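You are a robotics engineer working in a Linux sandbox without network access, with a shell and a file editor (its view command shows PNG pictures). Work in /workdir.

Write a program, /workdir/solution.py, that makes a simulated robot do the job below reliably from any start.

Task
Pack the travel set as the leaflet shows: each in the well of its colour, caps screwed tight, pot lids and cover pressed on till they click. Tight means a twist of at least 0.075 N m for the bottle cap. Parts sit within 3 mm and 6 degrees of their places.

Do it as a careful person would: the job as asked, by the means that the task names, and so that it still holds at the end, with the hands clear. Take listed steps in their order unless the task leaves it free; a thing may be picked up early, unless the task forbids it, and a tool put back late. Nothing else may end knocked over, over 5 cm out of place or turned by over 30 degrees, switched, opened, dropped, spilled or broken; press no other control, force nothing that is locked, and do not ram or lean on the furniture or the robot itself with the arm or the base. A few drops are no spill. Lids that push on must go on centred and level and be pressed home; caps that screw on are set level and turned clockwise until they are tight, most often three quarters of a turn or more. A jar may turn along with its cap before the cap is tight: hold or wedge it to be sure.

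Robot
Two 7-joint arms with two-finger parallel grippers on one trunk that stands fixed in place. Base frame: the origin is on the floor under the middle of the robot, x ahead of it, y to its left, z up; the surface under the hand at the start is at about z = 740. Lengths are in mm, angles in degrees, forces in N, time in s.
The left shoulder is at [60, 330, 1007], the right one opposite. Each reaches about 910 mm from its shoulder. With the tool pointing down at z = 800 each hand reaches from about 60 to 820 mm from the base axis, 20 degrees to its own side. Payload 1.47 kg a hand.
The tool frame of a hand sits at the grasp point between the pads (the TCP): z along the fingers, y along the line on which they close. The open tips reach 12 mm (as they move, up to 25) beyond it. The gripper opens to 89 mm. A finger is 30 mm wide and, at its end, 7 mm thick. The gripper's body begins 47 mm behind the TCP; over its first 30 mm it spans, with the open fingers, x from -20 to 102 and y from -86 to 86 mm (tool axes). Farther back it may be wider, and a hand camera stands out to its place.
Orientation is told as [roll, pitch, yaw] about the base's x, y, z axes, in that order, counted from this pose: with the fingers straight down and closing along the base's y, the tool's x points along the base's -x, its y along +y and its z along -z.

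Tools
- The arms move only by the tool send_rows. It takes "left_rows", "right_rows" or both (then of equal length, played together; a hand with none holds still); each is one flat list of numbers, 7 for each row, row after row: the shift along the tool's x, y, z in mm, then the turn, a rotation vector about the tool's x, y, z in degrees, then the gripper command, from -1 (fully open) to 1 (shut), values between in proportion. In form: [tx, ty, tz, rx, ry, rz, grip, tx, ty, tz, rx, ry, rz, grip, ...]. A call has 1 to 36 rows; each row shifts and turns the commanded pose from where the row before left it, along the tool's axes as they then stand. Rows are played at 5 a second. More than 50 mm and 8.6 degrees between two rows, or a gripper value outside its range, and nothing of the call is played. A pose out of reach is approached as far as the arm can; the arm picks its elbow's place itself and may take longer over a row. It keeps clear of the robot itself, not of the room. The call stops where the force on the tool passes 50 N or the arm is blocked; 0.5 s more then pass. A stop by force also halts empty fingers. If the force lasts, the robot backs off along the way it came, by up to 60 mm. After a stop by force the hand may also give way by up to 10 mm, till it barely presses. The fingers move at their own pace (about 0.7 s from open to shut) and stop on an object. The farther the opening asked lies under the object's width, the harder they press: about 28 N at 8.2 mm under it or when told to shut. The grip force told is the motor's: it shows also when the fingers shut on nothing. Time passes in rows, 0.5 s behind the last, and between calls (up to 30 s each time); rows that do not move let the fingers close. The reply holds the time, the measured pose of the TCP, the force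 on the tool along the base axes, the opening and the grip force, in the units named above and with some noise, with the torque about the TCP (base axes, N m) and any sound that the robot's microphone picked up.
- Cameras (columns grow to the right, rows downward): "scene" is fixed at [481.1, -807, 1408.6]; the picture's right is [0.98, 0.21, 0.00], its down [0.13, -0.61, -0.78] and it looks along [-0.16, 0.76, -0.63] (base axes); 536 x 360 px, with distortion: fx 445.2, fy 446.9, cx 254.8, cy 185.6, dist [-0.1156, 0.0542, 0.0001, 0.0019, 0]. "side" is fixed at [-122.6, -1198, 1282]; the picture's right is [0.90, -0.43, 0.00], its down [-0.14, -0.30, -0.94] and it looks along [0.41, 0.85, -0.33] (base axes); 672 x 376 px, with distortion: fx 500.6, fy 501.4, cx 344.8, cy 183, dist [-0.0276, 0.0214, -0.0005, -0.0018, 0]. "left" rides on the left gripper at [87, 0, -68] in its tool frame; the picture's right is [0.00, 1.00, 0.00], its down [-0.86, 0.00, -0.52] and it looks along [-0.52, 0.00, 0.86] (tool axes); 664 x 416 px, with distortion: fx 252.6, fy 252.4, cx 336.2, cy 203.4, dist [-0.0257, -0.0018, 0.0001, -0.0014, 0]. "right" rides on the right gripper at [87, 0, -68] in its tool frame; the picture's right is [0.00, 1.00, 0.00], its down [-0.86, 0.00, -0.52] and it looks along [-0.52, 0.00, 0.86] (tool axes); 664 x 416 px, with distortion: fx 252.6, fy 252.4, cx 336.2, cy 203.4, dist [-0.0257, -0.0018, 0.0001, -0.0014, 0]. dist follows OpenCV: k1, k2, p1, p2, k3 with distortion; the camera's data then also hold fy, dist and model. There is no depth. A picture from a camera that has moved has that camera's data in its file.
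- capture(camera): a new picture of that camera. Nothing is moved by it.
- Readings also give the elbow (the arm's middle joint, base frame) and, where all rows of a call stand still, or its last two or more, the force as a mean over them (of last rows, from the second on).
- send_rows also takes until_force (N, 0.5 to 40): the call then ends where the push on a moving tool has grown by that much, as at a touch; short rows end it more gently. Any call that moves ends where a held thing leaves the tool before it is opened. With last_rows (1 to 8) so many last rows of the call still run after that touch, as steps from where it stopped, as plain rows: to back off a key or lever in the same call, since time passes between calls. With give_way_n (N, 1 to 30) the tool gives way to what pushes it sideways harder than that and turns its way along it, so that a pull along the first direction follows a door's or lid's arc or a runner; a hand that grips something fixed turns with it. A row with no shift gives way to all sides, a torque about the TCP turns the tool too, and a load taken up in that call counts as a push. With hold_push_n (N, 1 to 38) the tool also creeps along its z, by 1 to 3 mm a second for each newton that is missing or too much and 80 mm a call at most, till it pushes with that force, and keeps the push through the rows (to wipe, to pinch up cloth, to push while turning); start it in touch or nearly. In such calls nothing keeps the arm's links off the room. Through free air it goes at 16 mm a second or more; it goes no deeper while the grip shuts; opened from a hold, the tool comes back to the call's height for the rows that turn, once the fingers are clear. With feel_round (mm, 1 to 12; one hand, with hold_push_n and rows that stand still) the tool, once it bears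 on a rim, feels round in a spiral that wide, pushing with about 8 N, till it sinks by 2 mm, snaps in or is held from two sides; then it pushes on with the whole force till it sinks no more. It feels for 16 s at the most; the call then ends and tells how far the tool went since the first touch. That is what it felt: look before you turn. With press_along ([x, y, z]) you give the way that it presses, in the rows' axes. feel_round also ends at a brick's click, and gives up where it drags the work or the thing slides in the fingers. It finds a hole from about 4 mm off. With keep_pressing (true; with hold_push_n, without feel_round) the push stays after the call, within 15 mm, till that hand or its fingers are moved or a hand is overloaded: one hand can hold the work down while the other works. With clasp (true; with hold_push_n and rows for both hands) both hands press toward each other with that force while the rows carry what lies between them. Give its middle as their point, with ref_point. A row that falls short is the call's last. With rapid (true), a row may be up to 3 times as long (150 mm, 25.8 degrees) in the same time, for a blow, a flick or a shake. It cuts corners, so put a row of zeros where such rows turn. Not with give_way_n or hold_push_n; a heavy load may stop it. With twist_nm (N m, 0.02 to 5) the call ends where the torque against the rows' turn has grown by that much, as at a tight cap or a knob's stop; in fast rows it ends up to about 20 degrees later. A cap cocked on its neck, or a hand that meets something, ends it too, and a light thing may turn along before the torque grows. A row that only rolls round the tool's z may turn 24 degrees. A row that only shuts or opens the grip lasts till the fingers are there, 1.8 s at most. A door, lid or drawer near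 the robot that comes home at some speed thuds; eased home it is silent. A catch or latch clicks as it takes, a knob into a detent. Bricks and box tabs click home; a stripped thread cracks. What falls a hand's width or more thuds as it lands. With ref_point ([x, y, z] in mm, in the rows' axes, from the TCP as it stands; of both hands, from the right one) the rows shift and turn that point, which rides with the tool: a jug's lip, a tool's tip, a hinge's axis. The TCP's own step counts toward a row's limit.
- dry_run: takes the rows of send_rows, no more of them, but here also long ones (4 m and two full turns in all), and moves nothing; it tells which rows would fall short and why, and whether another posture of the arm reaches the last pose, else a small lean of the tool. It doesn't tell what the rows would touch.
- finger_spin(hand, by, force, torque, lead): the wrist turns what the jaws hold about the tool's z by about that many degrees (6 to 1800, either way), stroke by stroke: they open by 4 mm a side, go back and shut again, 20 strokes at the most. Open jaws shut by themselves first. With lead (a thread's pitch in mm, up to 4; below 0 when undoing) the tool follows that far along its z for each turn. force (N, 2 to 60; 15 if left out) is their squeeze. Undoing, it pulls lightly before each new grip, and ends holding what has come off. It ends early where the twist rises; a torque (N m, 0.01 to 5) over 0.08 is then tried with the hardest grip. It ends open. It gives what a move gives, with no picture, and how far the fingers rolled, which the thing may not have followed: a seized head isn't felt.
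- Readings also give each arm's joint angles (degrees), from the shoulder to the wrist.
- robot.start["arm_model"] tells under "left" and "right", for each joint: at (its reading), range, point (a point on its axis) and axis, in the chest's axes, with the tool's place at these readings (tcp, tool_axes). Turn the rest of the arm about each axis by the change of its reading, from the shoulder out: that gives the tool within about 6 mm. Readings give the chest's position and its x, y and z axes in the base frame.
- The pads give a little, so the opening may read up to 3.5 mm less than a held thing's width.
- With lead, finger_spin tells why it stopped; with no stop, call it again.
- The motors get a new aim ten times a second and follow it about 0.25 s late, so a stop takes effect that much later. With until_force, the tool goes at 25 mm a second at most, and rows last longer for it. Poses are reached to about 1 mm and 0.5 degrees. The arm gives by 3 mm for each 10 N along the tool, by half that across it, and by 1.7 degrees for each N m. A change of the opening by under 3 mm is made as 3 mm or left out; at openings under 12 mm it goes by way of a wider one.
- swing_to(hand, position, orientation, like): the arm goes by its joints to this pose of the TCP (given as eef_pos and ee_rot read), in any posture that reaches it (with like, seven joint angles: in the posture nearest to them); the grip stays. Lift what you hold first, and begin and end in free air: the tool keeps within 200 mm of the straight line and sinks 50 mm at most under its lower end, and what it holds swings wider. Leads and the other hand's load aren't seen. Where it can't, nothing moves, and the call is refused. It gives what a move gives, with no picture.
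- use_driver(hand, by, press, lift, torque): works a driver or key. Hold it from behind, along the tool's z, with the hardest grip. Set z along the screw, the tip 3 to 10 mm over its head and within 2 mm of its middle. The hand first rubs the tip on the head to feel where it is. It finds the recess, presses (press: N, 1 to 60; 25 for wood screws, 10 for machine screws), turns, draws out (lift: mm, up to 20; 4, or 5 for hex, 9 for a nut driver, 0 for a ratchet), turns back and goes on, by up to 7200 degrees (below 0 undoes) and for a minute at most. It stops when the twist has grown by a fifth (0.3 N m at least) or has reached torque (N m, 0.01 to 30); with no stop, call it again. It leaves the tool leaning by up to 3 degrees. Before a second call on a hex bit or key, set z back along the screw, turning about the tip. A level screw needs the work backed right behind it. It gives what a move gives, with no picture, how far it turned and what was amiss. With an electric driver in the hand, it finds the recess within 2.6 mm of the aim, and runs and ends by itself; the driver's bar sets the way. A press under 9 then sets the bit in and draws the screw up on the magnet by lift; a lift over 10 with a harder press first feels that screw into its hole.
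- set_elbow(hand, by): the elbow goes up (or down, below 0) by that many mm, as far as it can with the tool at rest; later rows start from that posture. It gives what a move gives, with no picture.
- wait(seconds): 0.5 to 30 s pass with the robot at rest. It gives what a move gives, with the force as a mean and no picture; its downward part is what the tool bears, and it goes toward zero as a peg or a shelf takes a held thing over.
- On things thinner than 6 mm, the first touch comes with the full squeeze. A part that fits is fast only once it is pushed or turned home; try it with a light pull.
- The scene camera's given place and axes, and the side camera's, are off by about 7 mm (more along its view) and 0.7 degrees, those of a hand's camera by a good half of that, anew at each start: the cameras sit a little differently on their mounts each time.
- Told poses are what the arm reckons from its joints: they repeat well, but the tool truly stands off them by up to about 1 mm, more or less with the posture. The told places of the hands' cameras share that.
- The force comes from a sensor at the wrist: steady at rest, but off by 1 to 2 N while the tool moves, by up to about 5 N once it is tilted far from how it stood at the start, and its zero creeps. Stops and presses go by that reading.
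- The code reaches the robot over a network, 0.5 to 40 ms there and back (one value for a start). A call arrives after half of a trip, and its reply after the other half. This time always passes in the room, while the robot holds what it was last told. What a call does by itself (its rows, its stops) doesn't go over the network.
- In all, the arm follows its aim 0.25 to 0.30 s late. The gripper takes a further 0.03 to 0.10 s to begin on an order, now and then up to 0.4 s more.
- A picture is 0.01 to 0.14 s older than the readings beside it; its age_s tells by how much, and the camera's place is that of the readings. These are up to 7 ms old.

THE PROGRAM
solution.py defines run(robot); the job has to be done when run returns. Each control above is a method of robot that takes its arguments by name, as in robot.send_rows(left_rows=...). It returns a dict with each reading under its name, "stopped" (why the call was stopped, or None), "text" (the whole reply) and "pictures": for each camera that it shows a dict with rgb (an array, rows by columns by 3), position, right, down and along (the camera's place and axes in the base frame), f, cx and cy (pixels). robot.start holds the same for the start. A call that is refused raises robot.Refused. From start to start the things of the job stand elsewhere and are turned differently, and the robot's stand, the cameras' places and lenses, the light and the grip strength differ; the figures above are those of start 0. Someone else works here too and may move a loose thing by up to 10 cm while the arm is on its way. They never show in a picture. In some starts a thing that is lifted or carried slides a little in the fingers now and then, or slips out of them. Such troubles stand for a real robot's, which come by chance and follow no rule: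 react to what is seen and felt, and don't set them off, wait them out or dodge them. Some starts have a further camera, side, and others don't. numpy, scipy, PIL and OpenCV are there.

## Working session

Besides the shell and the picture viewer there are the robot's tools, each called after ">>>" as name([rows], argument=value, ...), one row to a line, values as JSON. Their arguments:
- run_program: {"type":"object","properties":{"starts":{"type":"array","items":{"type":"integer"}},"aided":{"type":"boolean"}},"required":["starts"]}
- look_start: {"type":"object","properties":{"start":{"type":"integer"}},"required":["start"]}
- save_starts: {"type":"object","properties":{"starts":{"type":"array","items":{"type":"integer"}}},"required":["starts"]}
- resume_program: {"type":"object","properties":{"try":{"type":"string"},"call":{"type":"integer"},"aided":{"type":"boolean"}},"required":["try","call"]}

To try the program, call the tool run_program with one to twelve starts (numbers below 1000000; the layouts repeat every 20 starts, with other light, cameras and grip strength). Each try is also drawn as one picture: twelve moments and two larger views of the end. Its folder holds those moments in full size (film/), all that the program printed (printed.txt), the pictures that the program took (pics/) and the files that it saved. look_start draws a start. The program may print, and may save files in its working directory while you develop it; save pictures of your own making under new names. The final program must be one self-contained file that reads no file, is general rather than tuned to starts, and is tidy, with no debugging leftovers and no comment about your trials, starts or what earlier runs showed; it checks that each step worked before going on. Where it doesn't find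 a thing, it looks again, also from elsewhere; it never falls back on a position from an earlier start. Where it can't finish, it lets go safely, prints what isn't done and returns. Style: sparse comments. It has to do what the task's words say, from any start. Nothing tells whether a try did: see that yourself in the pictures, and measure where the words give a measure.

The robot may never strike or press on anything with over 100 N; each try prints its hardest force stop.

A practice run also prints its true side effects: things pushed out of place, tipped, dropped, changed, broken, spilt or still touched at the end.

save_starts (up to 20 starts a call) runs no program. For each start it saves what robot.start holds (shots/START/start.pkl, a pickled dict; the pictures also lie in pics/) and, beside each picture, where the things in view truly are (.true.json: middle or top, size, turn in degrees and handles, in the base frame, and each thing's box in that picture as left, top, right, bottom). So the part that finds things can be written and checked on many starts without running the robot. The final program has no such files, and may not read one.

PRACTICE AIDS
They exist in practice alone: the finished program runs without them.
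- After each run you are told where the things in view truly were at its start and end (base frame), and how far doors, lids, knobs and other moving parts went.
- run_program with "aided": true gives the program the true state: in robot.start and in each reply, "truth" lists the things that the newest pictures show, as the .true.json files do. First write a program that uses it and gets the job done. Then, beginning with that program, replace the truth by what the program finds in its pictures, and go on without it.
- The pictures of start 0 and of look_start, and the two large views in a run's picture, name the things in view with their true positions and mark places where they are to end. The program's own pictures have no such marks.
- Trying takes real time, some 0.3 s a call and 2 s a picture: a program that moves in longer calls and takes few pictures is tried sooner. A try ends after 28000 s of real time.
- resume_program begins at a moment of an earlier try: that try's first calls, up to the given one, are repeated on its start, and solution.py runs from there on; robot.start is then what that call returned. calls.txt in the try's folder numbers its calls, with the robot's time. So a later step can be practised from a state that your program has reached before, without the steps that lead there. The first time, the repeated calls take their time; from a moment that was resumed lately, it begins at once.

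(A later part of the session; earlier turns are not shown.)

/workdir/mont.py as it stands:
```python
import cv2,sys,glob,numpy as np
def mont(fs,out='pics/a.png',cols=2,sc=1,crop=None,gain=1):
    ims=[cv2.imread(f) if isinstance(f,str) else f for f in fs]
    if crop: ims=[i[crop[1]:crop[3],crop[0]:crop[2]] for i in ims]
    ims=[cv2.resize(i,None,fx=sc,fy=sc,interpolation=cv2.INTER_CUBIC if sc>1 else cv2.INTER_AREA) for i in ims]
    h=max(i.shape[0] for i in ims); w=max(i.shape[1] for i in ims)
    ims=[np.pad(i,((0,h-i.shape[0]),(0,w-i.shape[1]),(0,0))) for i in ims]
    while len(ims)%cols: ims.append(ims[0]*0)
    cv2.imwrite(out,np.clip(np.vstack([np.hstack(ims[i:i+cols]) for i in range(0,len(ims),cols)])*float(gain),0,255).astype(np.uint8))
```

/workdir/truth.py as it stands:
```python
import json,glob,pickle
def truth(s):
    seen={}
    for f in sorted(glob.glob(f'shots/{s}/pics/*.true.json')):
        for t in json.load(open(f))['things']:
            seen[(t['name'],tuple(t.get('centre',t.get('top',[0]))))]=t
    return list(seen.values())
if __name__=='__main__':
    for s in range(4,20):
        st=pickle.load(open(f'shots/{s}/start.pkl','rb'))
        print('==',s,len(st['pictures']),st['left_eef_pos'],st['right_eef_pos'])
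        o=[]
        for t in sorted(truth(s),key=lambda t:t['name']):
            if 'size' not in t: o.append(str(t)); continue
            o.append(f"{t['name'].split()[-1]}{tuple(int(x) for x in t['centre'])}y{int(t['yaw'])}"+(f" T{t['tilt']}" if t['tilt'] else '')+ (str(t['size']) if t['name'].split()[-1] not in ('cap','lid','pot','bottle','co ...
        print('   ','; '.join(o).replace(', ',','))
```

View /workdir/pics/a.png

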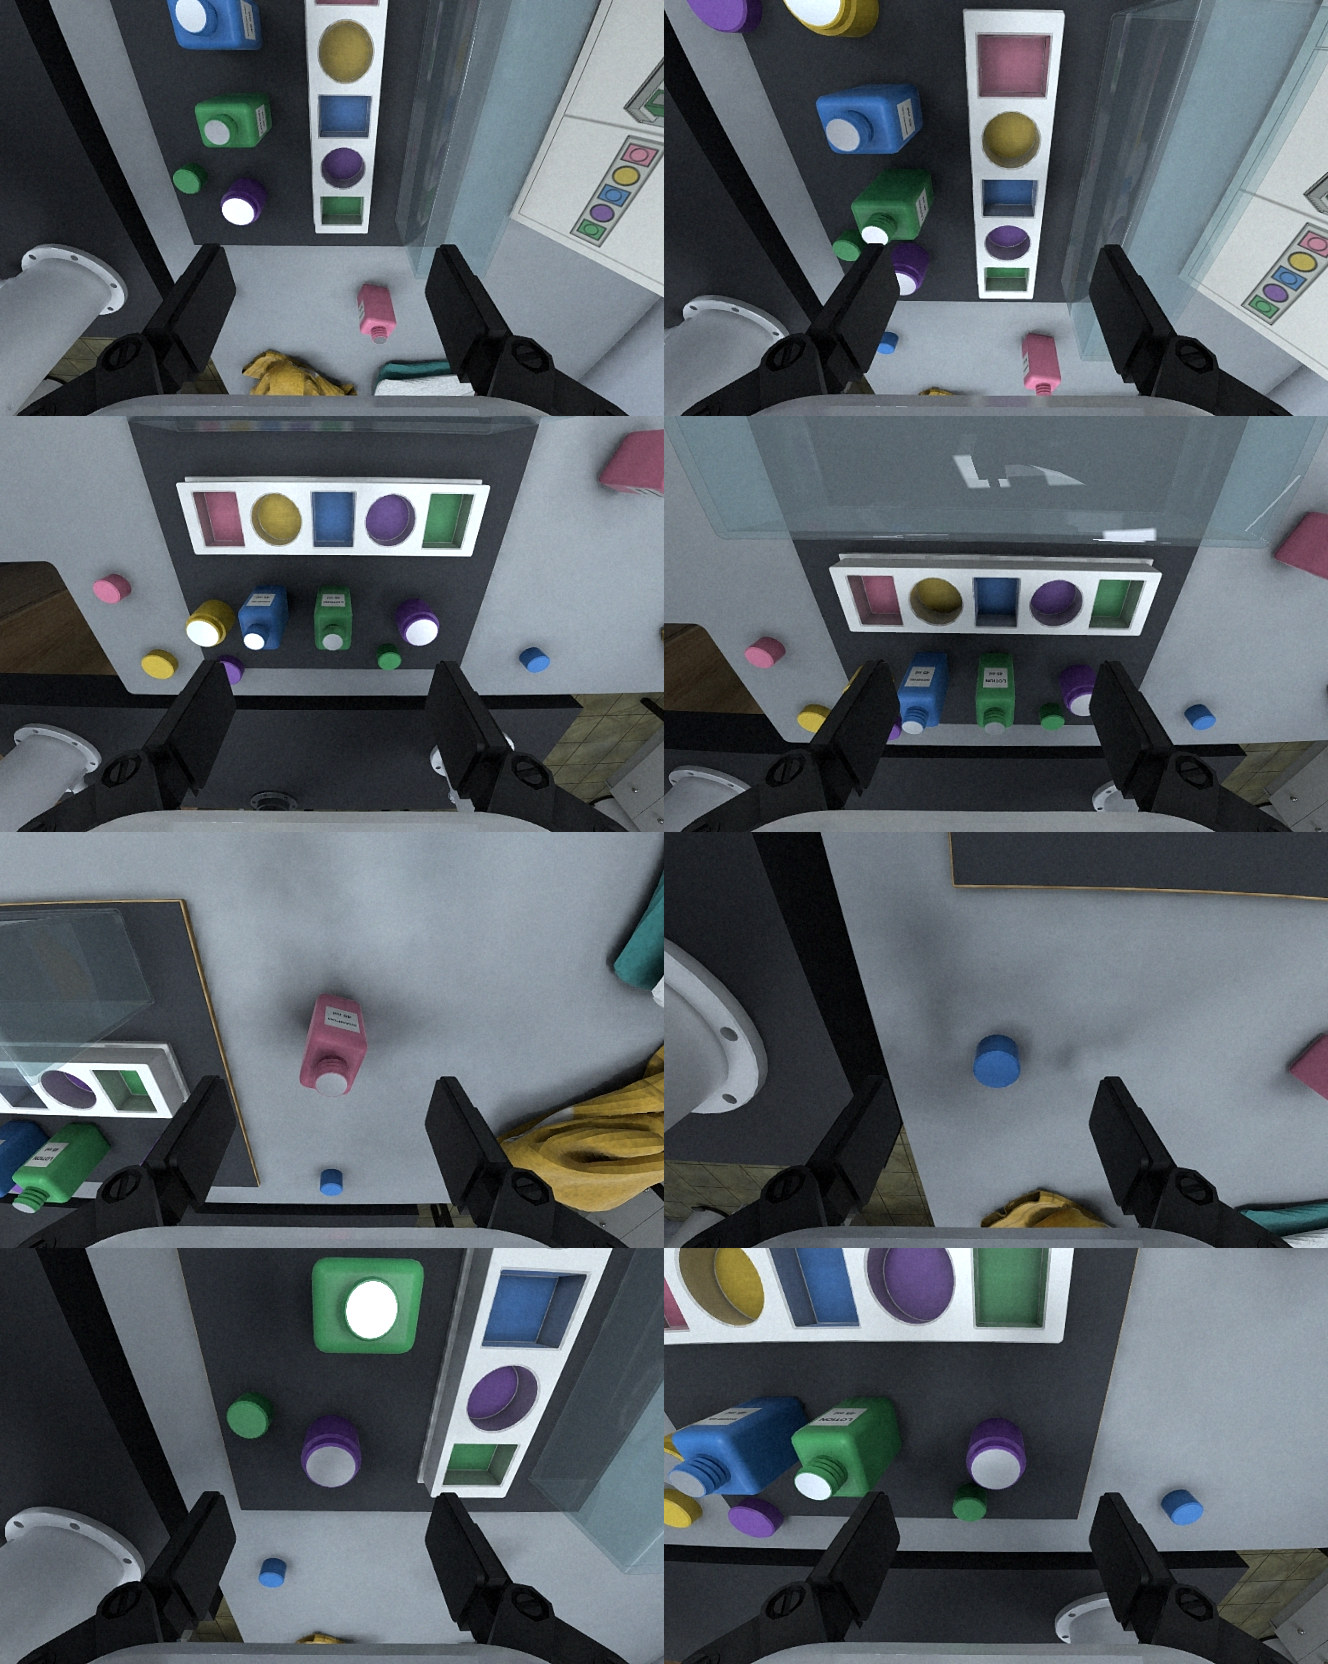

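View /workdir/pics/b.png

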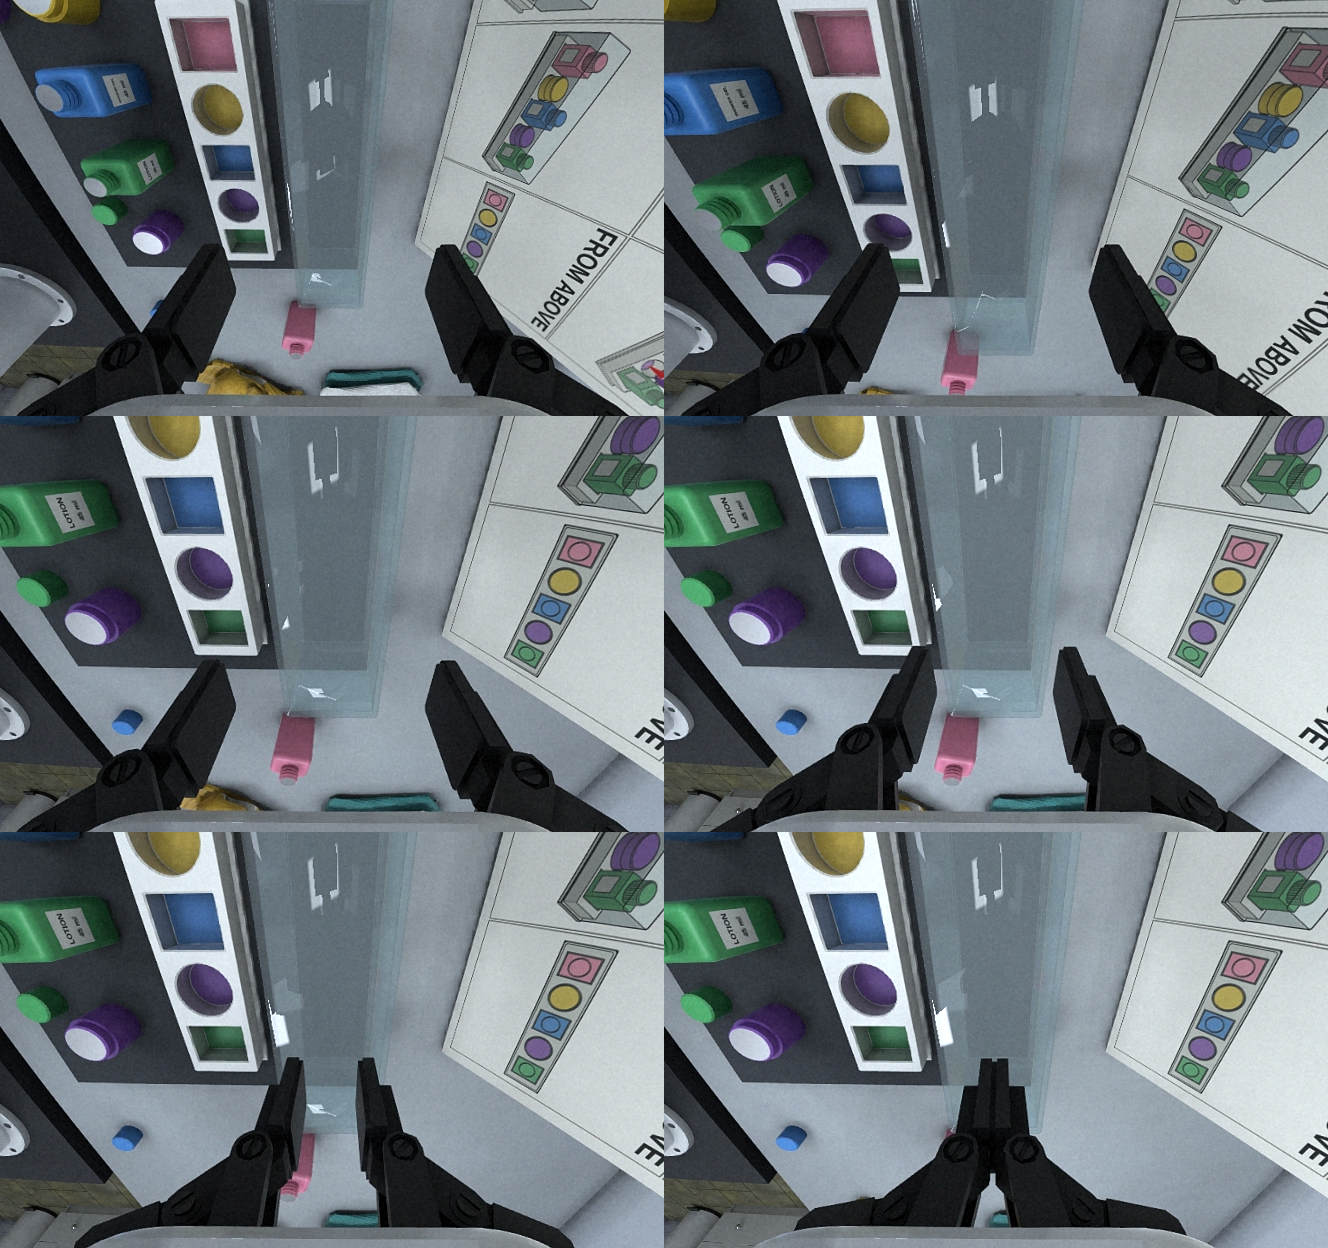

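```bash
cd /workdir
cat > load.py <<'E'
import json,cv2,glob,numpy as np
def loadpic(f):
    d=json.load(open(f[:-4]+'.json')); d={k:(np.array(v,float) if isinstance(v,list) else v) for k,v in d.items()}
    d['rgb']=cv2.imread(f)[:,:,::-1].copy(); return d
E
cat > t1.py <<'E'
from load import *; from mont import *
def proj(p,P):
    q=(P-p['position'])@np.stack([p['right'],p['down'],p['along']],1)
    x,y=q[...,0]/q[...,2],q[...,1]/q[...,2]; k1,k2,p1,p2,k3=p['dist']; r=x*x+y*y; s=1+r*(k1+r*(k2+r*k3))
    return np.stack([p['f']*(x*s+2*p1*x*y+p2*(r+2*x*x))+p['cx'],p['fy']*(y*s+p1*(r+2*y*y)+2*p2*x*y)+p['cy']],-1)
f=sorted(glob.glob('runs/004_start0/pics/*right.png'))[1:]
out=[]
for i in (1,5,8,13):
    p=loadpic(f[i]); Y,X=np.meshgrid(np.arange(-125,125,.2)-116,np.arange(-36,36,.2)+409)
    uv=proj(p,np.stack([X,Y,X*0+770],-1)).astype(np.float32)
    out.append(cv2.remap(p['rgb'][:,:,::-1],uv[...,0],uv[...,1],cv2.INTER_CUBIC))
mont(out,cols=1,gain=1.2)
E
python3 t1.py
```

```text
(no output)
```

View /workdir/pics/a.png

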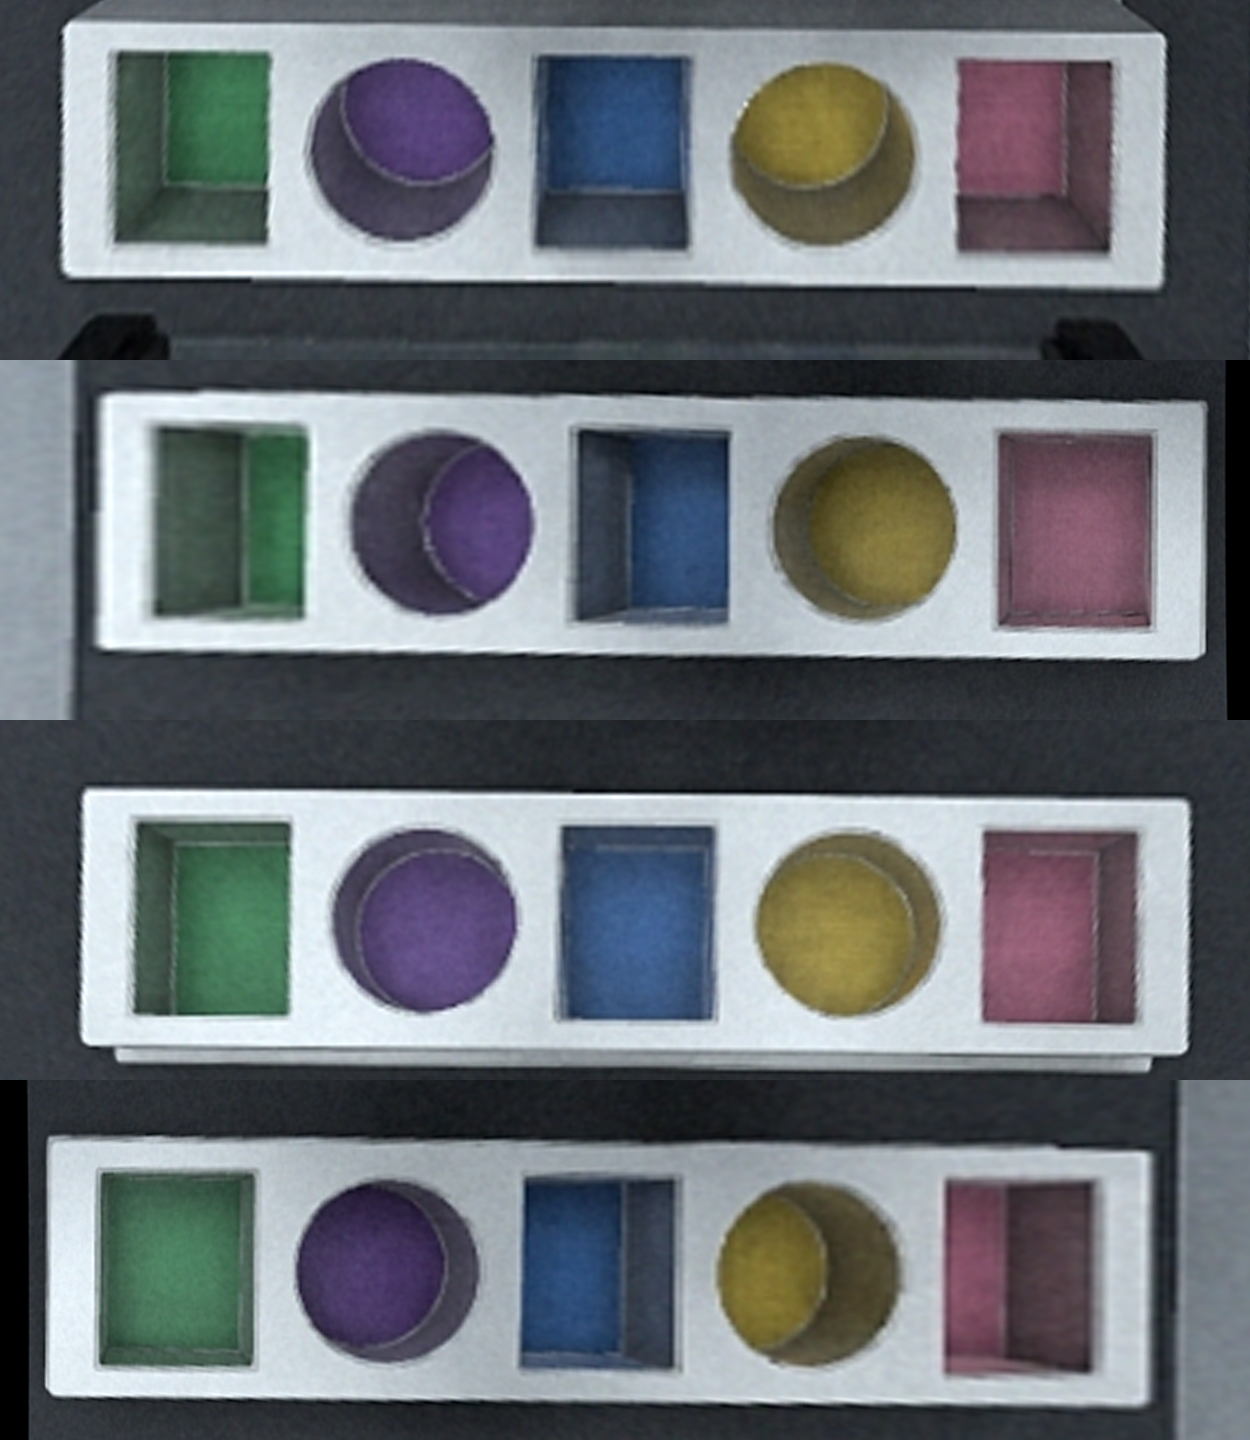

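```bash
cd /workdir; cat > geo.py <<'E'
import cv2
import numpy as np
from scipy.spatial.transform import Rotation

def pose(p=(0, 0, 0), turn=(0, 0, 0)):
    T = np.eye(4)
    T[:3, :3] = cv2.Rodrigues(np.radians(np.asarray(turn, float)))[0]
    T[:3, 3] = p
    return T
def apply(T, P):
    return np.asarray(P, float) @ T[:3, :3].T + T[:3, 3]
inv=np.linalg.inv
def rotvec(T): return Rotation.from_matrix(T[:3,:3]).as_rotvec(degrees=True)
def yaw_of(T): return np.degrees(np.arctan2(T[1,0],T[0,0]))
class View:
    def __init__(s,p):
        s.rgb=p['rgb'].astype(np.float32); s.told=np.eye(4); s.told[:3]=np.stack([p['right'],p['down'],p['along'],p['position']],1)
        s.told[:3,:3]=Rotation.from_matrix(s.told[:3,:3]).as_matrix()
        s.f=np.array([p['f'],p['fy']]); s.c=np.array([p['cx'],p['cy']]); s.d=p['dist']; s.mount=np.eye(4)
    def project(s,P,mount=None):
        T=s.told@(s.mount if mount is None else mount)
        q=(P-T[:3,3])@T[:3,:3]; z=np.maximum(q[...,2],1); x,y=q[...,0]/z,q[...,1]/z
        k1,k2,p1,p2,k3=s.d; r=np.minimum(x*x+y*y,4); g=1+r*(k1+r*(k2+r*k3))
        return np.stack([x*g+2*p1*x*y+p2*(r+2*x*x),y*g+p1*(r+2*y*y)+2*p2*x*y],-1)*s.f+s.c
def sample(img,uv):
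    uv=uv.astype(np.float32); return cv2.remap(img,uv[...,0],uv[...,1],cv2.INTER_LINEAR,borderMode=cv2.BORDER_REPLICATE)
def solve(fn,sig,scale,it=4,x=None):
    sig=np.asarray(sig,float); x=np.zeros(len(sig)) if x is None else x
    for _ in range(it):
        r=fn(x); J=np.stack([(fn(x+e)-r)/1e-3 for e in np.eye(len(x))*1e-3],1)
        w=1/(1+(r/scale)**2)**2 if _ else 1/(1+(r/scale)**2)
        x=x-np.linalg.solve(J.T@(J*w[:,None])+np.diag(sig**-2),J.T@(w*r)+x/sig**2)
    return x,fn(x)
E
cat > t2.py <<'E'
from load import *; from mont import *; from geo import *
import sys
def rect(cx,a,b,step=3,m=2.5):
    P=[];N=[]
    for s in (-1,1):
        for t in np.arange(-b+m,b-m+.01,step): P.append([cx+s*a,t]);N.append([s,0])
        for t in np.arange(-a+m,a-m+.01,step): P.append([cx+t,s*b]);N.append([0,s])
    return np.array(P),np.array(N,float)
def model():
    P,N=rect(0,111,25.5); B=[np.zeros((len(P),2,6))]; B[0][:,0,0]=N[:,0];B[0][:,1,1]=N[:,1]; Ps=[P];Ns=[N]
    for i in range(-2,3):
        if i%2==0:
            P,N=rect(i*42.5,15.5,19.5); b=np.zeros((len(P),2,6)); b[:,0,2]=N[:,0]; b[:,1,3]=N[:,1]
        else:
            a=np.linspace(0,2*np.pi,36,endpoint=False); N=np.c_[np.cos(a),np.sin(a)]; P=N*18.5+[i*42.5,0]; b=np.zeros((len(P),2,6)); b[:,:,4]=N
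        b[:,0,5]=i; Ps.append(P);Ns.append(-N);B.append(b)
    P=np.vstack(Ps);N=np.vstack(Ns)
    return np.c_[P,np.full(len(P),24.)],np.c_[N,np.zeros(len(N))],np.vstack(B)
P,N,B=model()
def measure(v,T,P,N,reach):
    W=apply(T,P); uv=v.project(W); t=v.project(W+np.cross(N,[0,0,1])@T[:3,:3].T*.1)-uv; t/=np.linalg.norm(t,axis=1)[:,None]+1e-9
    n=np.c_[-t[:,1],t[:,0]]; n*=np.sign(np.sum((v.project(W+N@T[:3,:3].T*.1)-uv)*n,1))[:,None]
    s=np.arange(-reach-1,reach+1.01,.5); g=v.rgb.min(2)
    pr=sum(sample(g,uv[:,None]+n[:,None]*s[None,:,None]+t[:,None]*k) for k in (-1,0,1))/3
    d=pr[:,:-2]-pr[:,2:]; k=np.clip(np.argmax(d,1),1,d.shape[1]-2); i=np.arange(len(k))
    a,b,c=d[i,k-1],d[i,k],d[i,k+1]; off=s[k+1]+.5*np.clip((a-c)/(2*(a-2*b+c)-1e-6),-1,1)
    ok=(b>12)&(uv>reach+2).all(1)&(uv<[662-reach,414-reach]).all(1)&(abs(off)<reach)
    return ok,n[ok],np.sum(uv*n,1)[ok]+off[ok]
if __name__=='__main__':
  f=sorted(glob.glob('runs/004_start0/pics/*right.png'))[1:]
  vs=[View(loadpic(x)) for x in f[:14]]
  T0=pose([409,-116,746],[0,0,-90]); x=np.zeros(18)
  for reach in (10,6,3,2):
    def st(x):
        Q=P.copy(); Q[:,:2]+=B@x[12:]; return T0@pose(x[:3],x[3:6]),pose(x[6:9],x[9:12]),Q
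    T,M,Q=st(x)
    for v in vs: v.mount=M
    ms=[measure(v,T,Q,N,reach) for v in vs]
    def fn(x):
        T,M,Q=st(x); W=apply(T,Q)
        return np.concatenate([np.sum(v.project(W[ok],M)*n,1)-t for v,(ok,n,t) in zip(vs,ms)])
    x,r=solve(fn,[10,10,.001,1,1,5]+[5]*3+[1]*3+[1]*6,reach/3,x=x)
    print(np.round(x,2),len(r),np.median(abs(r)))
  T,M,Q=st(x); np.save('cal0.npy',M)
  for v,(ok,n,t) in zip(vs,ms):
    y,r=solve(lambda y:np.sum(v.project(apply(T@pose(y[:3],y[3:]),Q[ok]),M)*n,1)-t,[5,5,5,.001,.001,3],.6)
    print(np.round(y,2),ok.sum(),np.median(abs(r)).round(2))
E
python3 t2.py
```

```text
[-0.   -0.11 -0.   -0.11 -0.07 -0.34  2.81  4.32  0.28 -0.04 -0.05 -0.27
  0.63  0.47  0.11  0.16 -0.3   0.28] 4842 0.2565682280898187
[-0.01 -0.09 -0.   -0.08 -0.08 -0.37  2.85  4.35  0.22 -0.06 -0.07 -0.24
  0.87  0.47  0.12  0.16  0.08  0.29] 4934 0.23098827991935877
[-0.02 -0.05 -0.   -0.   -0.08 -0.35  2.85  4.48  0.15 -0.02 -0.07 -0.26
  0.89  0.43  0.11  0.16  0.07  0.31] 4891 0.213655837476324
[-0.02 -0.04 -0.    0.04 -0.08 -0.34  2.85  4.51  0.14 -0.01 -0.07 -0.26
  0.91  0.42  0.11  0.15  0.06  0.31] 4920 0.20909336396715617
[ 0.07  0.13 -0.35 -0.    0.    0.01] 376 0.16
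[-0.03  0.33 -0.25 -0.   -0.   -0.03] 376 0.22
[ 0.06 -0.14  0.17 -0.   -0.   -0.04] 351 0.13
[-0.17  0.32 -0.06 -0.   -0.   -0.05] 376 0.18
[-0.15  0.1  -0.05  0.    0.   -0.01] 301 0.24
[-0.37 -0.16  0.4  -0.    0.   -0.04] 376 0.21
[ 0.02 -0.18  0.01  0.   -0.    0.03] 324 0.1
[ 0.13 -0.02 -0.17 -0.   -0.    0.03] 359 0.14
[ 0.01  0.02  0.03  0.   -0.    0.01] 376 0.15
[-0.06  0.    0.05  0.    0.   -0.  ] 376 0.17
[ 0.19 -0.07  0.04  0.    0.   -0.01] 309 0.1
[-0.09 -0.04 -0.12 -0.    0.   -0.03] 367 0.15
[-0.03 -0.07  0.02  0.    0.   -0.01] 278 0.17
[ 0.21  0.15  0.1   0.   -0.    0.03] 375 0.21
```

```bash
cd /workdir; cat > t3.py <<'E'
from load import *; from mont import *; from geo import *
f=sorted(glob.glob('runs/004_start0/pics/*right.png'))[1:]
M=np.load('cal0.npy')
def side(i,c,lab=''):
    v=View(loadpic(f[i])); v.mount=M; C=(v.told@M)[:3,3]
    d=np.array(c,float)-C; d[2]=0; d/=np.linalg.norm(d); e=np.cross(d,[0,0,1])
    U,Z=np.meshgrid(np.arange(-32,32,.2),np.arange(95,-25,-.2))
    P=np.array(c)+U[...,None]*e+Z[...,None]*[0,0,1]
    uv=v.project(P).astype(np.float32); im=cv2.remap(v.rgb[:,:,::-1],uv[...,0],uv[...,1],cv2.INTER_CUBIC).clip(0,255).astype(np.uint8).copy()
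    for z in range(0,90,10): cv2.line(im,(0,(95-z)*5),(12,(95-z)*5),(0,0,255)); cv2.putText(im,str(z),(14,(95-z)*5+4),0,.4,(0,0,255))
    return im
mont([side(23,[330,-56,746]),side(23,[329,-116,746]),side(28,[329,-116,746]),side(15,[452,-349,740]),side(28,[316,-196,746]),side(23,[316,-196,746]),side(22,[266,-175,746]),side(23,[243,8,746])],cols=4,gain=1.5)
E
python3 t3.py
```

```text
(no output)
```

View /workdir/pics/a.png

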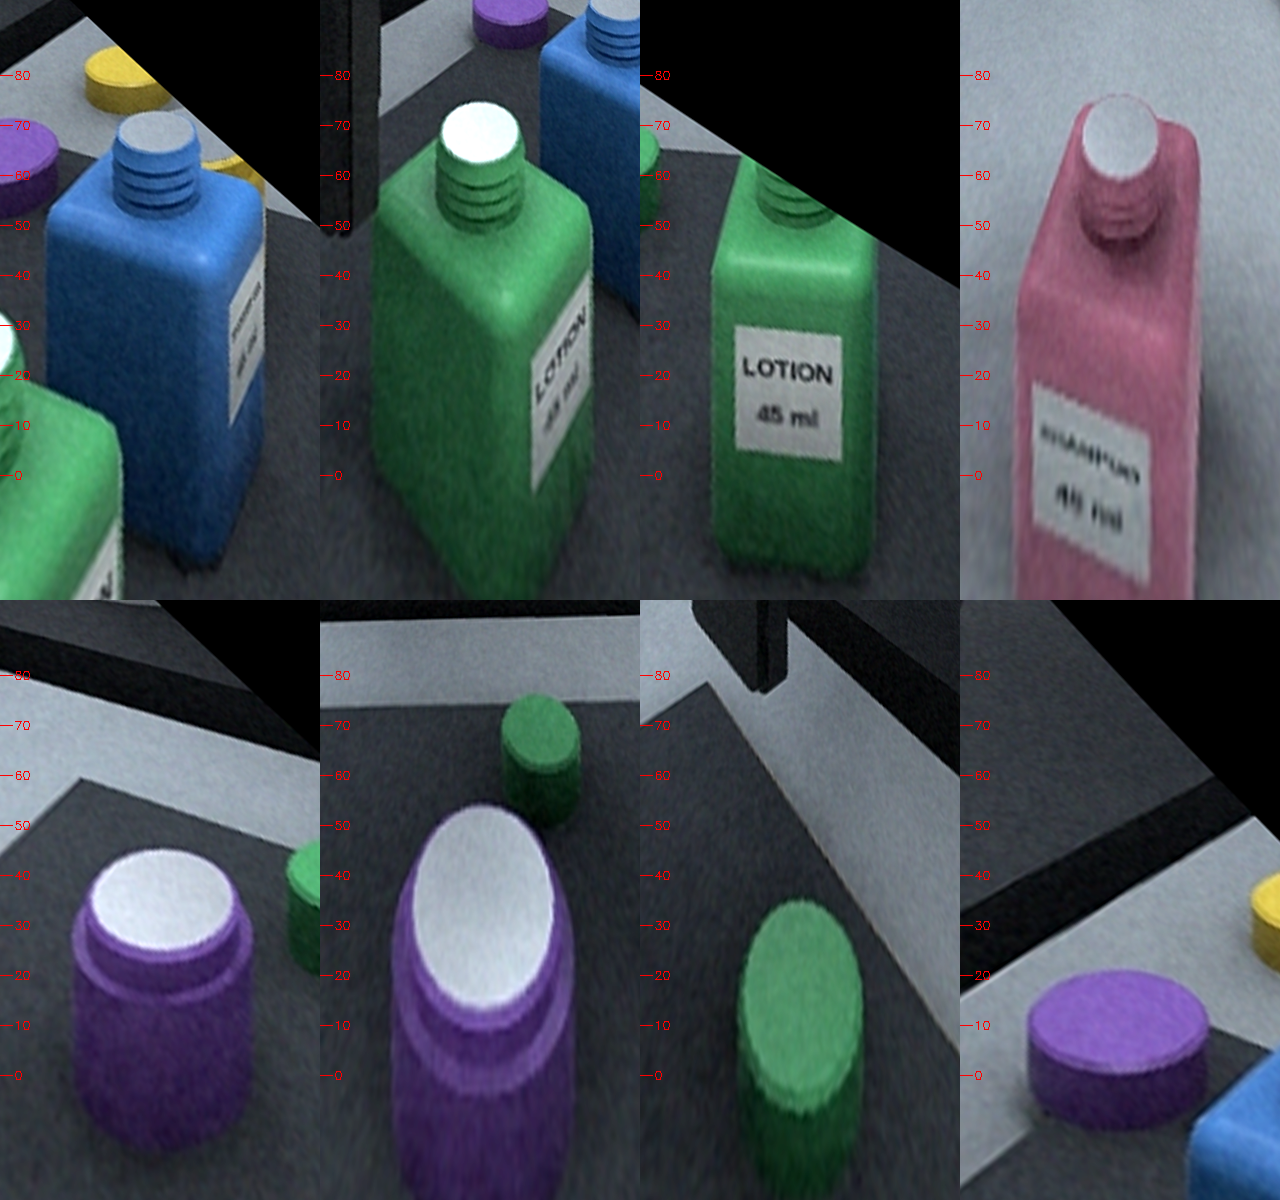

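```bash
cd /workdir; cat > t4.py <<'E'
from load import *; from mont import *; from geo import *; from truth import truth
H=np.zeros((600,600,3)); out=[]
for s in range(20):
  tr=truth(s); case=[t for t in tr if t['name']=='travel case'][0]
  T=pose(np.array(case['centre'])-[0,0,12],[0,0,case['yaw']])
  for c in ('left','right'):
    v=View(loadpic(f'shots/{s}/pics/000_{c}.png'))
    P=apply(T,[[x,y,24] for x in np.arange(-110,110,2) for y in np.arange(-24,24,2)]); uv=v.project(P)
    ok=(uv>2).all(1)&(uv<[660,410]).all(1)
    if ok.mean()<.8: continue
    px=sample(v.rgb,uv[None,ok])[0]; g=px.min(1); w=np.median(px[g>np.percentile(g,70)],0)
    im=cv2.GaussianBlur(v.rgb,(0,0),1)/w; S=im.mean(2)+.03
    a=(im[...,0]-im[...,1])/2**.5/S; b=(im[...,0]+im[...,1]-2*im[...,2])/6**.5/S
    o=[]
    for t in tr:
        if t['name'] in('pot lid','bottle cap','black work board'):
            uv=v.project(np.array([t['centre']])+([0,0,3] if t['name'][0]!='b' or t['name'][1]=='o' else [-60,0,0]))[0].round().astype(int)
            if 3<uv[0]<660 and 3<uv[1]<410: o.append((int(np.degrees(np.arctan2(b[uv[1],uv[0]],a[uv[1],uv[0]]))),round(float(np.hypot(a,b)[uv[1],uv[0]]),2),round(float(S[uv[1],uv[0]]),2)))
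    print(s,c,w.round(),sorted(o))
    m=(S>.15)
    ix=(a[m]*250+300).astype(int).clip(0,599); iy=(300-b[m]*250).astype(int).clip(0,599)
    H[iy,ix]=(v.rgb/v.rgb.max(2,keepdims=True).clip(1))[m][:,::-1]*255
cv2.imwrite('pics/a.png',H)
E
python3 t4.py | cut -c1-170 | head -24
```

```text
0 left [161. 171. 175.] [(10, 0.32, 0.77), (176, 0.6, 0.16)]
0 right [168. 176. 181.] [(10, 0.37, 0.71), (165, 0.42, 0.45)]
1 left [191. 189. 180.] []
1 right [189. 187. 180.] [(-114, 0.56, 0.54), (-108, 0.06, 0.27), (-60, 0.46, 0.52), (10, 0.33, 0.71), (78, 0.7, 0.64), (163, 0.38, 0.55)]
2 left [144. 143. 148.] [(-61, 0.36, 0.73)]
2 right [170. 175. 181.] [(-59, 0.45, 0.65)]
3 left [172. 185. 190.] [(-115, 0.62, 0.53), (-62, 0.43, 0.56), (9, 0.32, 0.73), (79, 0.61, 0.7), (165, 0.41, 0.49), (168, 0.46, 0.39)]
3 right [165. 172. 165.] [(-120, 0.07, 0.26), (-115, 0.6, 0.54), (-61, 0.47, 0.53), (10, 0.36, 0.69), (79, 0.72, 0.65), (165, 0.42, 0.44)]
4 right [184. 180. 178.] [(-113, 0.15, 0.23), (-113, 0.48, 0.51), (-59, 0.46, 0.46), (11, 0.37, 0.74), (78, 0.6, 0.63), (164, 0.49, 0.32)]
5 left [179. 187. 182.] [(11, 0.32, 0.75), (164, 0.39, 0.58), (165, 0.56, 0.23)]
5 right [169. 173. 167.] [(12, 0.37, 0.71), (166, 0.52, 0.5), (167, 0.62, 0.19)]
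6 left [169. 175. 183.] [(-115, 0.65, 0.5), (-62, 0.39, 0.61), (12, 0.37, 0.64), (78, 0.59, 0.68), (164, 0.44, 0.47), (167, 0.53, 0.23)]
6 right [173. 177. 182.] [(-59, 0.41, 0.57), (13, 0.35, 0.33), (168, 0.39, 0.17)]
7 left [177. 188. 189.] [(163, 0.39, 0.55)]
7 right [175. 187. 191.] [(-176, 0.24, 0.11), (167, 0.37, 0.25)]
8 left [197. 202. 201.] [(-117, 0.61, 0.55), (-116, 0.07, 0.28), (-61, 0.33, 0.59), (9, 0.36, 0.63), (78, 0.63, 0.44), (165, 0.44, 0.48)]
8 right [255. 255. 255.] [(-111, 0.08, 0.33)]
9 left [174. 187. 190.] [(-62, 0.39, 0.59), (11, 0.34, 0.68), (78, 0.63, 0.68), (165, 0.45, 0.43), (167, 0.52, 0.32)]
9 right [166. 168. 164.] [(-128, 0.08, 0.23), (-114, 0.55, 0.61), (-62, 0.42, 0.58), (78, 0.6, 0.72), (165, 0.41, 0.5)]
10 left [177. 181. 184.] [(-118, 0.07, 0.28), (-116, 0.67, 0.57), (-61, 0.4, 0.56), (11, 0.35, 0.61), (77, 0.48, 0.77), (166, 0.47, 0.47)]
10 right [185. 187. 191.] [(-114, 0.46, 0.66), (-105, 0.07, 0.27), (-61, 0.44, 0.54), (7, 0.22, 0.54), (78, 0.68, 0.68), (167, 0.46, 0.45)]
11 left [167. 170. 163.] [(-127, 0.05, 0.21), (-59, 0.43, 0.55), (77, 0.64, 0.63)]
11 right [166. 173. 172.] [(-115, 0.55, 0.54), (-115, 0.58, 0.55), (-61, 0.47, 0.54), (12, 0.36, 0.76), (77, 0.71, 0.62), (165, 0.5, 0.52)]
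12 left [218. 212. 210.] [(-101, 0.07, 0.29), (-61, 0.37, 0.64), (10, 0.35, 0.68), (164, 0.41, 0.5)][ WARN:0@1.579] global loadsave.cpp:1063 imwrite_ Unsupported depth image for selected encoder is fallbacked to CV_8U.
```

View /workdir/pics/a.png

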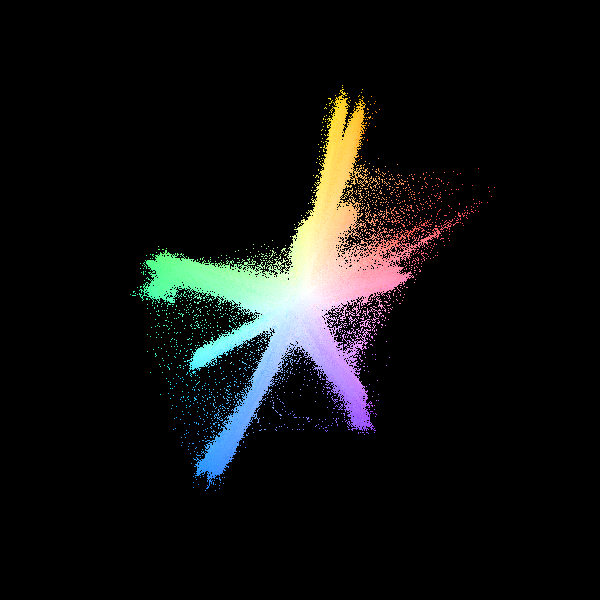

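```bash
cd /workdir; cat > base.py <<'E'
import numpy as np, cv2, pickle, time
from scipy.spatial.transform import Rotation as Rot
R0=np.diag([-1.,1,-1])
def ori(r=0,p=0,y=0): return Rot.from_euler('xyz',[r,p,y],degrees=True).as_matrix()@R0
def tip(w): return 12+(55**2-(35.465-(88.8-w)/2)**2)**.5-42.04
class H:
    def __init__(s,robot,side):
        s.r=robot; s.side=side; s.g=1-2*robot.start[side+'_grip_width']/88.8; s.g=max(-1,s.g); s.upd(robot.start); s.sync()
    def sync(s): s.cp,s.cR=s.p.copy(),s.R.copy()
    def upd(s,o):
        s.o=o; s.p=np.array(o[s.side+'_eef_pos']); s.R=ori(*o[s.side+'_ee_rot']); return o
    def show(s,tag=''):
        o=s.o; k=s.side
        extra=[l for l in o['text'].split('\n') if not l.startswith(('left_','right_','clock','chest','left joints','right joints'))]
        print(tag,o[k+'_eef_pos'],o[k+'_ee_rot'],'F',o[k+'_contact_force'],'M',o[k+'_moment'],'w',o[k+'_grip_width'],o[k+'_finger_force'],'t',o['clock'],o['stopped'] or '',extra or '')
    def rows(s,q,Q,step=45,ang=8):
        p,R=s.cp.copy(),s.cR.copy(); out=[]
        q=np.array(q,float); Q=R if Q is None else Q
        rv=Rot.from_matrix(R.T@Q).as_rotvec()
        n=max(1,int(np.ceil(max(np.linalg.norm(q-p)/step,np.degrees(np.linalg.norm(rv))/ang))))
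        d=(q-p)/n
        for i in range(n):
            out.append([*(R.T@d),*np.degrees(rv/n),s.g]); R=R@Rot.from_rotvec(rv/n).as_matrix()
        s.cp,s.cR=q,Q
        return out
    def go(s,q,Q=None,g=None,step=45,ang=8,still=0,**k):
        if g is not None: s.g=g
        r=s.rows(q,Q,step,ang)+[[0]*6+[s.g]]*still
        for i in range(0,len(r),36):
            o=s.upd(s.r.send_rows(**{s.side+'_rows':[float(x) for a in r[i:i+36] for x in a]},**k))
            if o['stopped']: s.sync(); break
        if 'hold_push_n' in k: s.sync()
        return o
    def fine(s,q,Q=None):
        Q=s.cR if Q is None else Q; q=np.array(q,float)
        s.go(q,Q)
        for i in range(4):
            e=q-s.p
            if np.linalg.norm(e[:2])<.3: break
            s.go(s.cp+e*.8,Q)
        return s.o
    def grip(s,w,n=1):
        s.g=1-2*w/88.8
        return s.upd(s.r.send_rows(**{s.side+'_rows':[0,0,0,0,0,0,s.g]*n}))
    def pic(s):
        return s.r.capture(camera=s.side)
E
cat base.py > solution.py; cat >> solution.py <<'E'
def run(robot):
    L=H(robot,'left'); R=H(robot,'right')
    L.go([330,400,1000])
    Q=ori(0,0,-90.35)
    def well(i): return np.array([409-0.26*i,-116-42.8*i])
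    def at(xy,z): return [xy[0],xy[1],z]
    R.go([380,-116,950],Q); R.grip(56)
    b=[329,-116]
    R.go(at(b,860)); R.fine(at(b,746+36+24)); R.show('pre'); R.grip(0); R.show('grip'); R.pic()
    R.go(at(b,890),still=2); R.show('lift'); R.pic()
    w=well(2); R.go(at(w,890)); R.fine(at(w,770+60+5)); R.show('over'); R.pic()
    R.go(at(w,800),step=3,until_force=6); R.show('in'); R.pic()
    R.grip(50); R.show('open'); R.go(at(w,880))
    c=[266,-175]; R.go(at(c,880)); R.grip(42); R.fine(at(c,746+3+24.8)); R.grip(0); R.show('cap'); R.pic()
    R.go(at(c,880),still=2); R.show('lift'); R.pic(); R.go(at(w,880)); R.fine(at(w,750+68+3+24.8+4)); R.show('over'); R.pic()
    R.go(at(w,820),step=1.5,until_force=4); R.show('on'); R.pic()
    for i in range(3):
        R.upd(robot.finger_spin(hand='right',by=900,force=25,torque=0.1,lead=3)); R.sync(); R.show('spin'); R.pic()
        if 'tight' in R.o['text'] or 'twist' in R.o['text']: break
    R.g=1-2*R.o['right_grip_width']/88.8
    R.go(at(w,890)); R.go(at(w,890),Q); R.pic()
    p=[316,-196]; R.go(at(p,890)); R.grip(52); R.fine(at(p,746+22+24.1)); R.grip(0); R.show('pot'); R.pic()
    w=well(1); R.go(at(p,890),still=2); R.show('lift'); R.go(at(w,890)); R.fine(at(w,770+46+5)); R.show('over'); R.pic()
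    R.go(at(w,785),step=3,until_force=6); R.show('in'); R.pic()
    R.grip(46); R.show('open'); R.go(at(w,880))
    p=[243,8]; R.go(at(p,880)); R.grip(52); R.fine(at(p,746+2+24.1)); R.grip(0); R.show('lid'); R.pic()
    R.go(at(p,880),still=2); R.show('lift'); R.go(at(w,880)); R.fine(at(w,750+35+26+5)); R.show('over'); R.pic()
    R.go(at(w,795),step=1.5,until_force=4); R.show('on'); R.pic()
    R.go(R.p-[0,0,10],step=1,until_force=25); R.show('press'); R.pic()
    R.grip(46); R.show('open'); R.go(at(w,840)); R.grip(10); R.go(at(w,800),step=2,until_force=30); R.show('press2');R.pic()
    R.go(at(w,900)); R.pic()
    p=[496,-116.5]; R.grip(78); R.go(at(p,900)); R.fine(at(p,827-25+21.2)); R.grip(0); R.show('cover'); R.pic()
    R.go(at(p,920),still=2); R.show('lift'); R.pic(); w=well(0); R.go(at(w,920)); R.fine(at(w,823+24+5)); R.show('over'); R.pic()
    R.go(at(w,815),step=2,until_force=5); R.show('on'); R.pic()
    R.go(R.p-[0,0,10],step=1,until_force=25); R.show('press'); R.pic()
    R.grip(75); R.go(at(w,880)); R.grip(20); R.go(at(w,840),step=2,until_force=35); R.show('press2'); R.go(at(w,950)); R.pic()
E
```

```text
(no output)
```

>>> run_program(starts=[0])

```text
start 0: the program ran to its end; ended at 169 s after 118 calls; force stops 0; side effects: none; picture: runs/005_start0/film.png
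truly, at the start (base frame, mm): travel case middle [409.0, -116.0, 758.0], turned -90.0 degrees; travel bottle middle [452.0, -349.0, 774.0], turned 74.0 degrees; cream pot middle [314.0, 3.0, 763.0], turned -113.0 degrees; travel bottle middle [330.0, -56.0, 780.0], turned -90.0 degrees; cream pot middle [316.0, -196.0, 763.0], turned -33.0 degrees; travel bottle middle [329.0, -116.0, 780.0], turned -90.0 degrees; bottle cap middle [344.0, 100.0, 748.0], turned -47.0 degrees; pot lid middle [246.0, 89.0, 746.0], turned 144.0 degrees; bottle cap middle [255.0, -347.0, 748.0], turned 33.0 degrees; pot lid middle [243.0, 8.0, 752.0], turned 105.0 degrees; bottle cap middle [266.0, -175.0, 754.0], turned -90.0 degrees; case cover middle [496.0, -117.0, 786.0], turned -90.0 degrees; black work board middle [384.0, -116.0, 743.0], turned -90.0 degrees; travel leaflet middle [693.0, -18.0, 873.0], turned -92.0 degrees
truly, at the end (base frame, mm): travel case middle [444.0, -126.0, 758.0], turned -118.0 degrees; travel bottle middle [452.0, -349.0, 774.0], turned 74.0 degrees; cream pot middle [314.0, 3.0, 763.0], turned -113.0 degrees; travel bottle middle [330.0, -56.0, 780.0], turned -90.0 degrees; cream pot middle [401.0, -156.0, 787.0], turned -29.0 degrees; travel bottle middle [404.0, -201.0, 786.0], turned -117.0 degrees; bottle cap middle [344.0, 100.0, 748.0], turned -47.0 degrees; pot lid middle [246.0, 89.0, 746.0], turned 144.0 degrees; bottle cap middle [255.0, -347.0, 748.0], turned 33.0 degrees; pot lid middle [401.0, -156.0, 804.0], turned 107.0 degrees; bottle cap middle [404.0, -201.0, 817.0], turned -117.0 degrees; case cover middle [566.0, -146.0, 774.0], turned -90.0 degrees; black work board middle [384.0, -116.0, 743.0], turned -90.0 degrees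; travel leaflet middle [704.0, -18.0, 873.0], turned -90.0 degrees
opped in row 3 (right hand): the force on the tool changed by as much as was asked; the commanded pose now lies on the row's line, as far along as the tool got ["stopped in row 3 (right hand): the force on the tool changed by as much as was asked; the commanded pose now lies on the row's line, as far along as the tool got"]
open [408.6, -158.1, 816.3] [0.1, 0.1, -90.6] F [-0.1, -0.1, 0.4] M [0.01, -0.02, 0.0] w 45.5 0.0 t 105.5  
lid [243.4, 8.5, 772.2] [0.1, 0.1, -90.6] F [0.0, 0.2, 0.2] M [-0.03, 0.0, 0.0] w 36.0 28.1 t 114.7  
lift [243.2, 7.9, 880.1] [0.1, 0.1, -90.6] F [0.0, 0.2, 0.1] M [-0.03, 0.01, -0.01] w 36.0 28.3 t 116.3  
over [410.9, -157.0, 820.0] [1.8, 1.0, -90.4] F [1.2, 3.7, 35.2] M [0.05, 0.06, 0.01] w 36.0 28.3 t 122.7  
on [411.2, -157.0, 820.3] [1.6, 1.0, -90.4] F [-0.5, -0.7, 3.3] M [-0.02, 0.09, -0.01] w 36.0 27.9 t 123.8 stopped in row 3 (right hand): the force on the tool changed by as much as was asked; the commanded pose now lies on the row's line, as far along as the tool got ["stopped in row 3 (right hand): the force on the tool changed by as much as was asked; the commanded pose now lies on the row's line, as far along as the tool got"]
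press [413.0, -156.6, 820.3] [1.5, 1.1, -90.4] F [-5.8, -2.4, 21.8] M [-0.07, 0.33, -0.01] w 36.0 28.2 t 126.3  
open [412.8, -157.5, 820.5] [1.6, 1.0, -90.4] F [-0.3, 0.2, 0.0] M [-0.02, -0.03, -0.01] w 46.0 0.0 t 128.9  
press2 [411.7, -158.3, 835.4] [1.8, 0.8, -90.5] F [-0.3, -0.6, 3.3] M [-0.02, 0.08, -0.01] w 10.0 0.1 t 133.5 stopped in row 11 (right hand): the force on the tool changed by as much as was asked; the commanded pose now lies on the row's line, as far along as the tool got ["stopped in row 11 (right hand): the force on the tool changed by as much as was asked; the commanded pose now lies on the row's line, as far along as the tool got"]
cover [497.0, -117.3, 827.0] [2.6, 1.2, -90.5] F [-0.3, 0.6, 9.7] M [-0.1, -0.08, 0.05] w 30.5 19.2 t 146.4  
lift [495.5, -117.3, 919.3] [1.8, 1.0, -90.7] F [0.2, 0.1, 0.2] M [-0.02, 0.03, -0.01] w 30.5 19.7 t 148.0  
over [409.7, -116.0, 851.8] [1.8, 1.0, -90.7] F [0.5, 0.0, 0.4] M [0.0, 0.07, -0.01] w 30.5 19.5 t 152.9  
on [409.1, -115.3, 814.0] [1.9, 1.0, -90.7] F [0.3, 0.2, 0.2] M [-0.03, 0.04, -0.02] w 30.5 19.8 t 157.2  
press [408.8, -115.3, 803.3] [1.8, 1.0, -90.7] F [0.0, 0.0, 0.3] M [0.01, 0.01, -0.01] w 30.5 19.0 t 160.2  
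press2 [408.5, -115.8, 838.6] [1.9, 1.0, -90.7] F [0.5, 0.3, 0.2] M [-0.04, 0.08, -0.01] w 19.5 0.1 t 168.0
```

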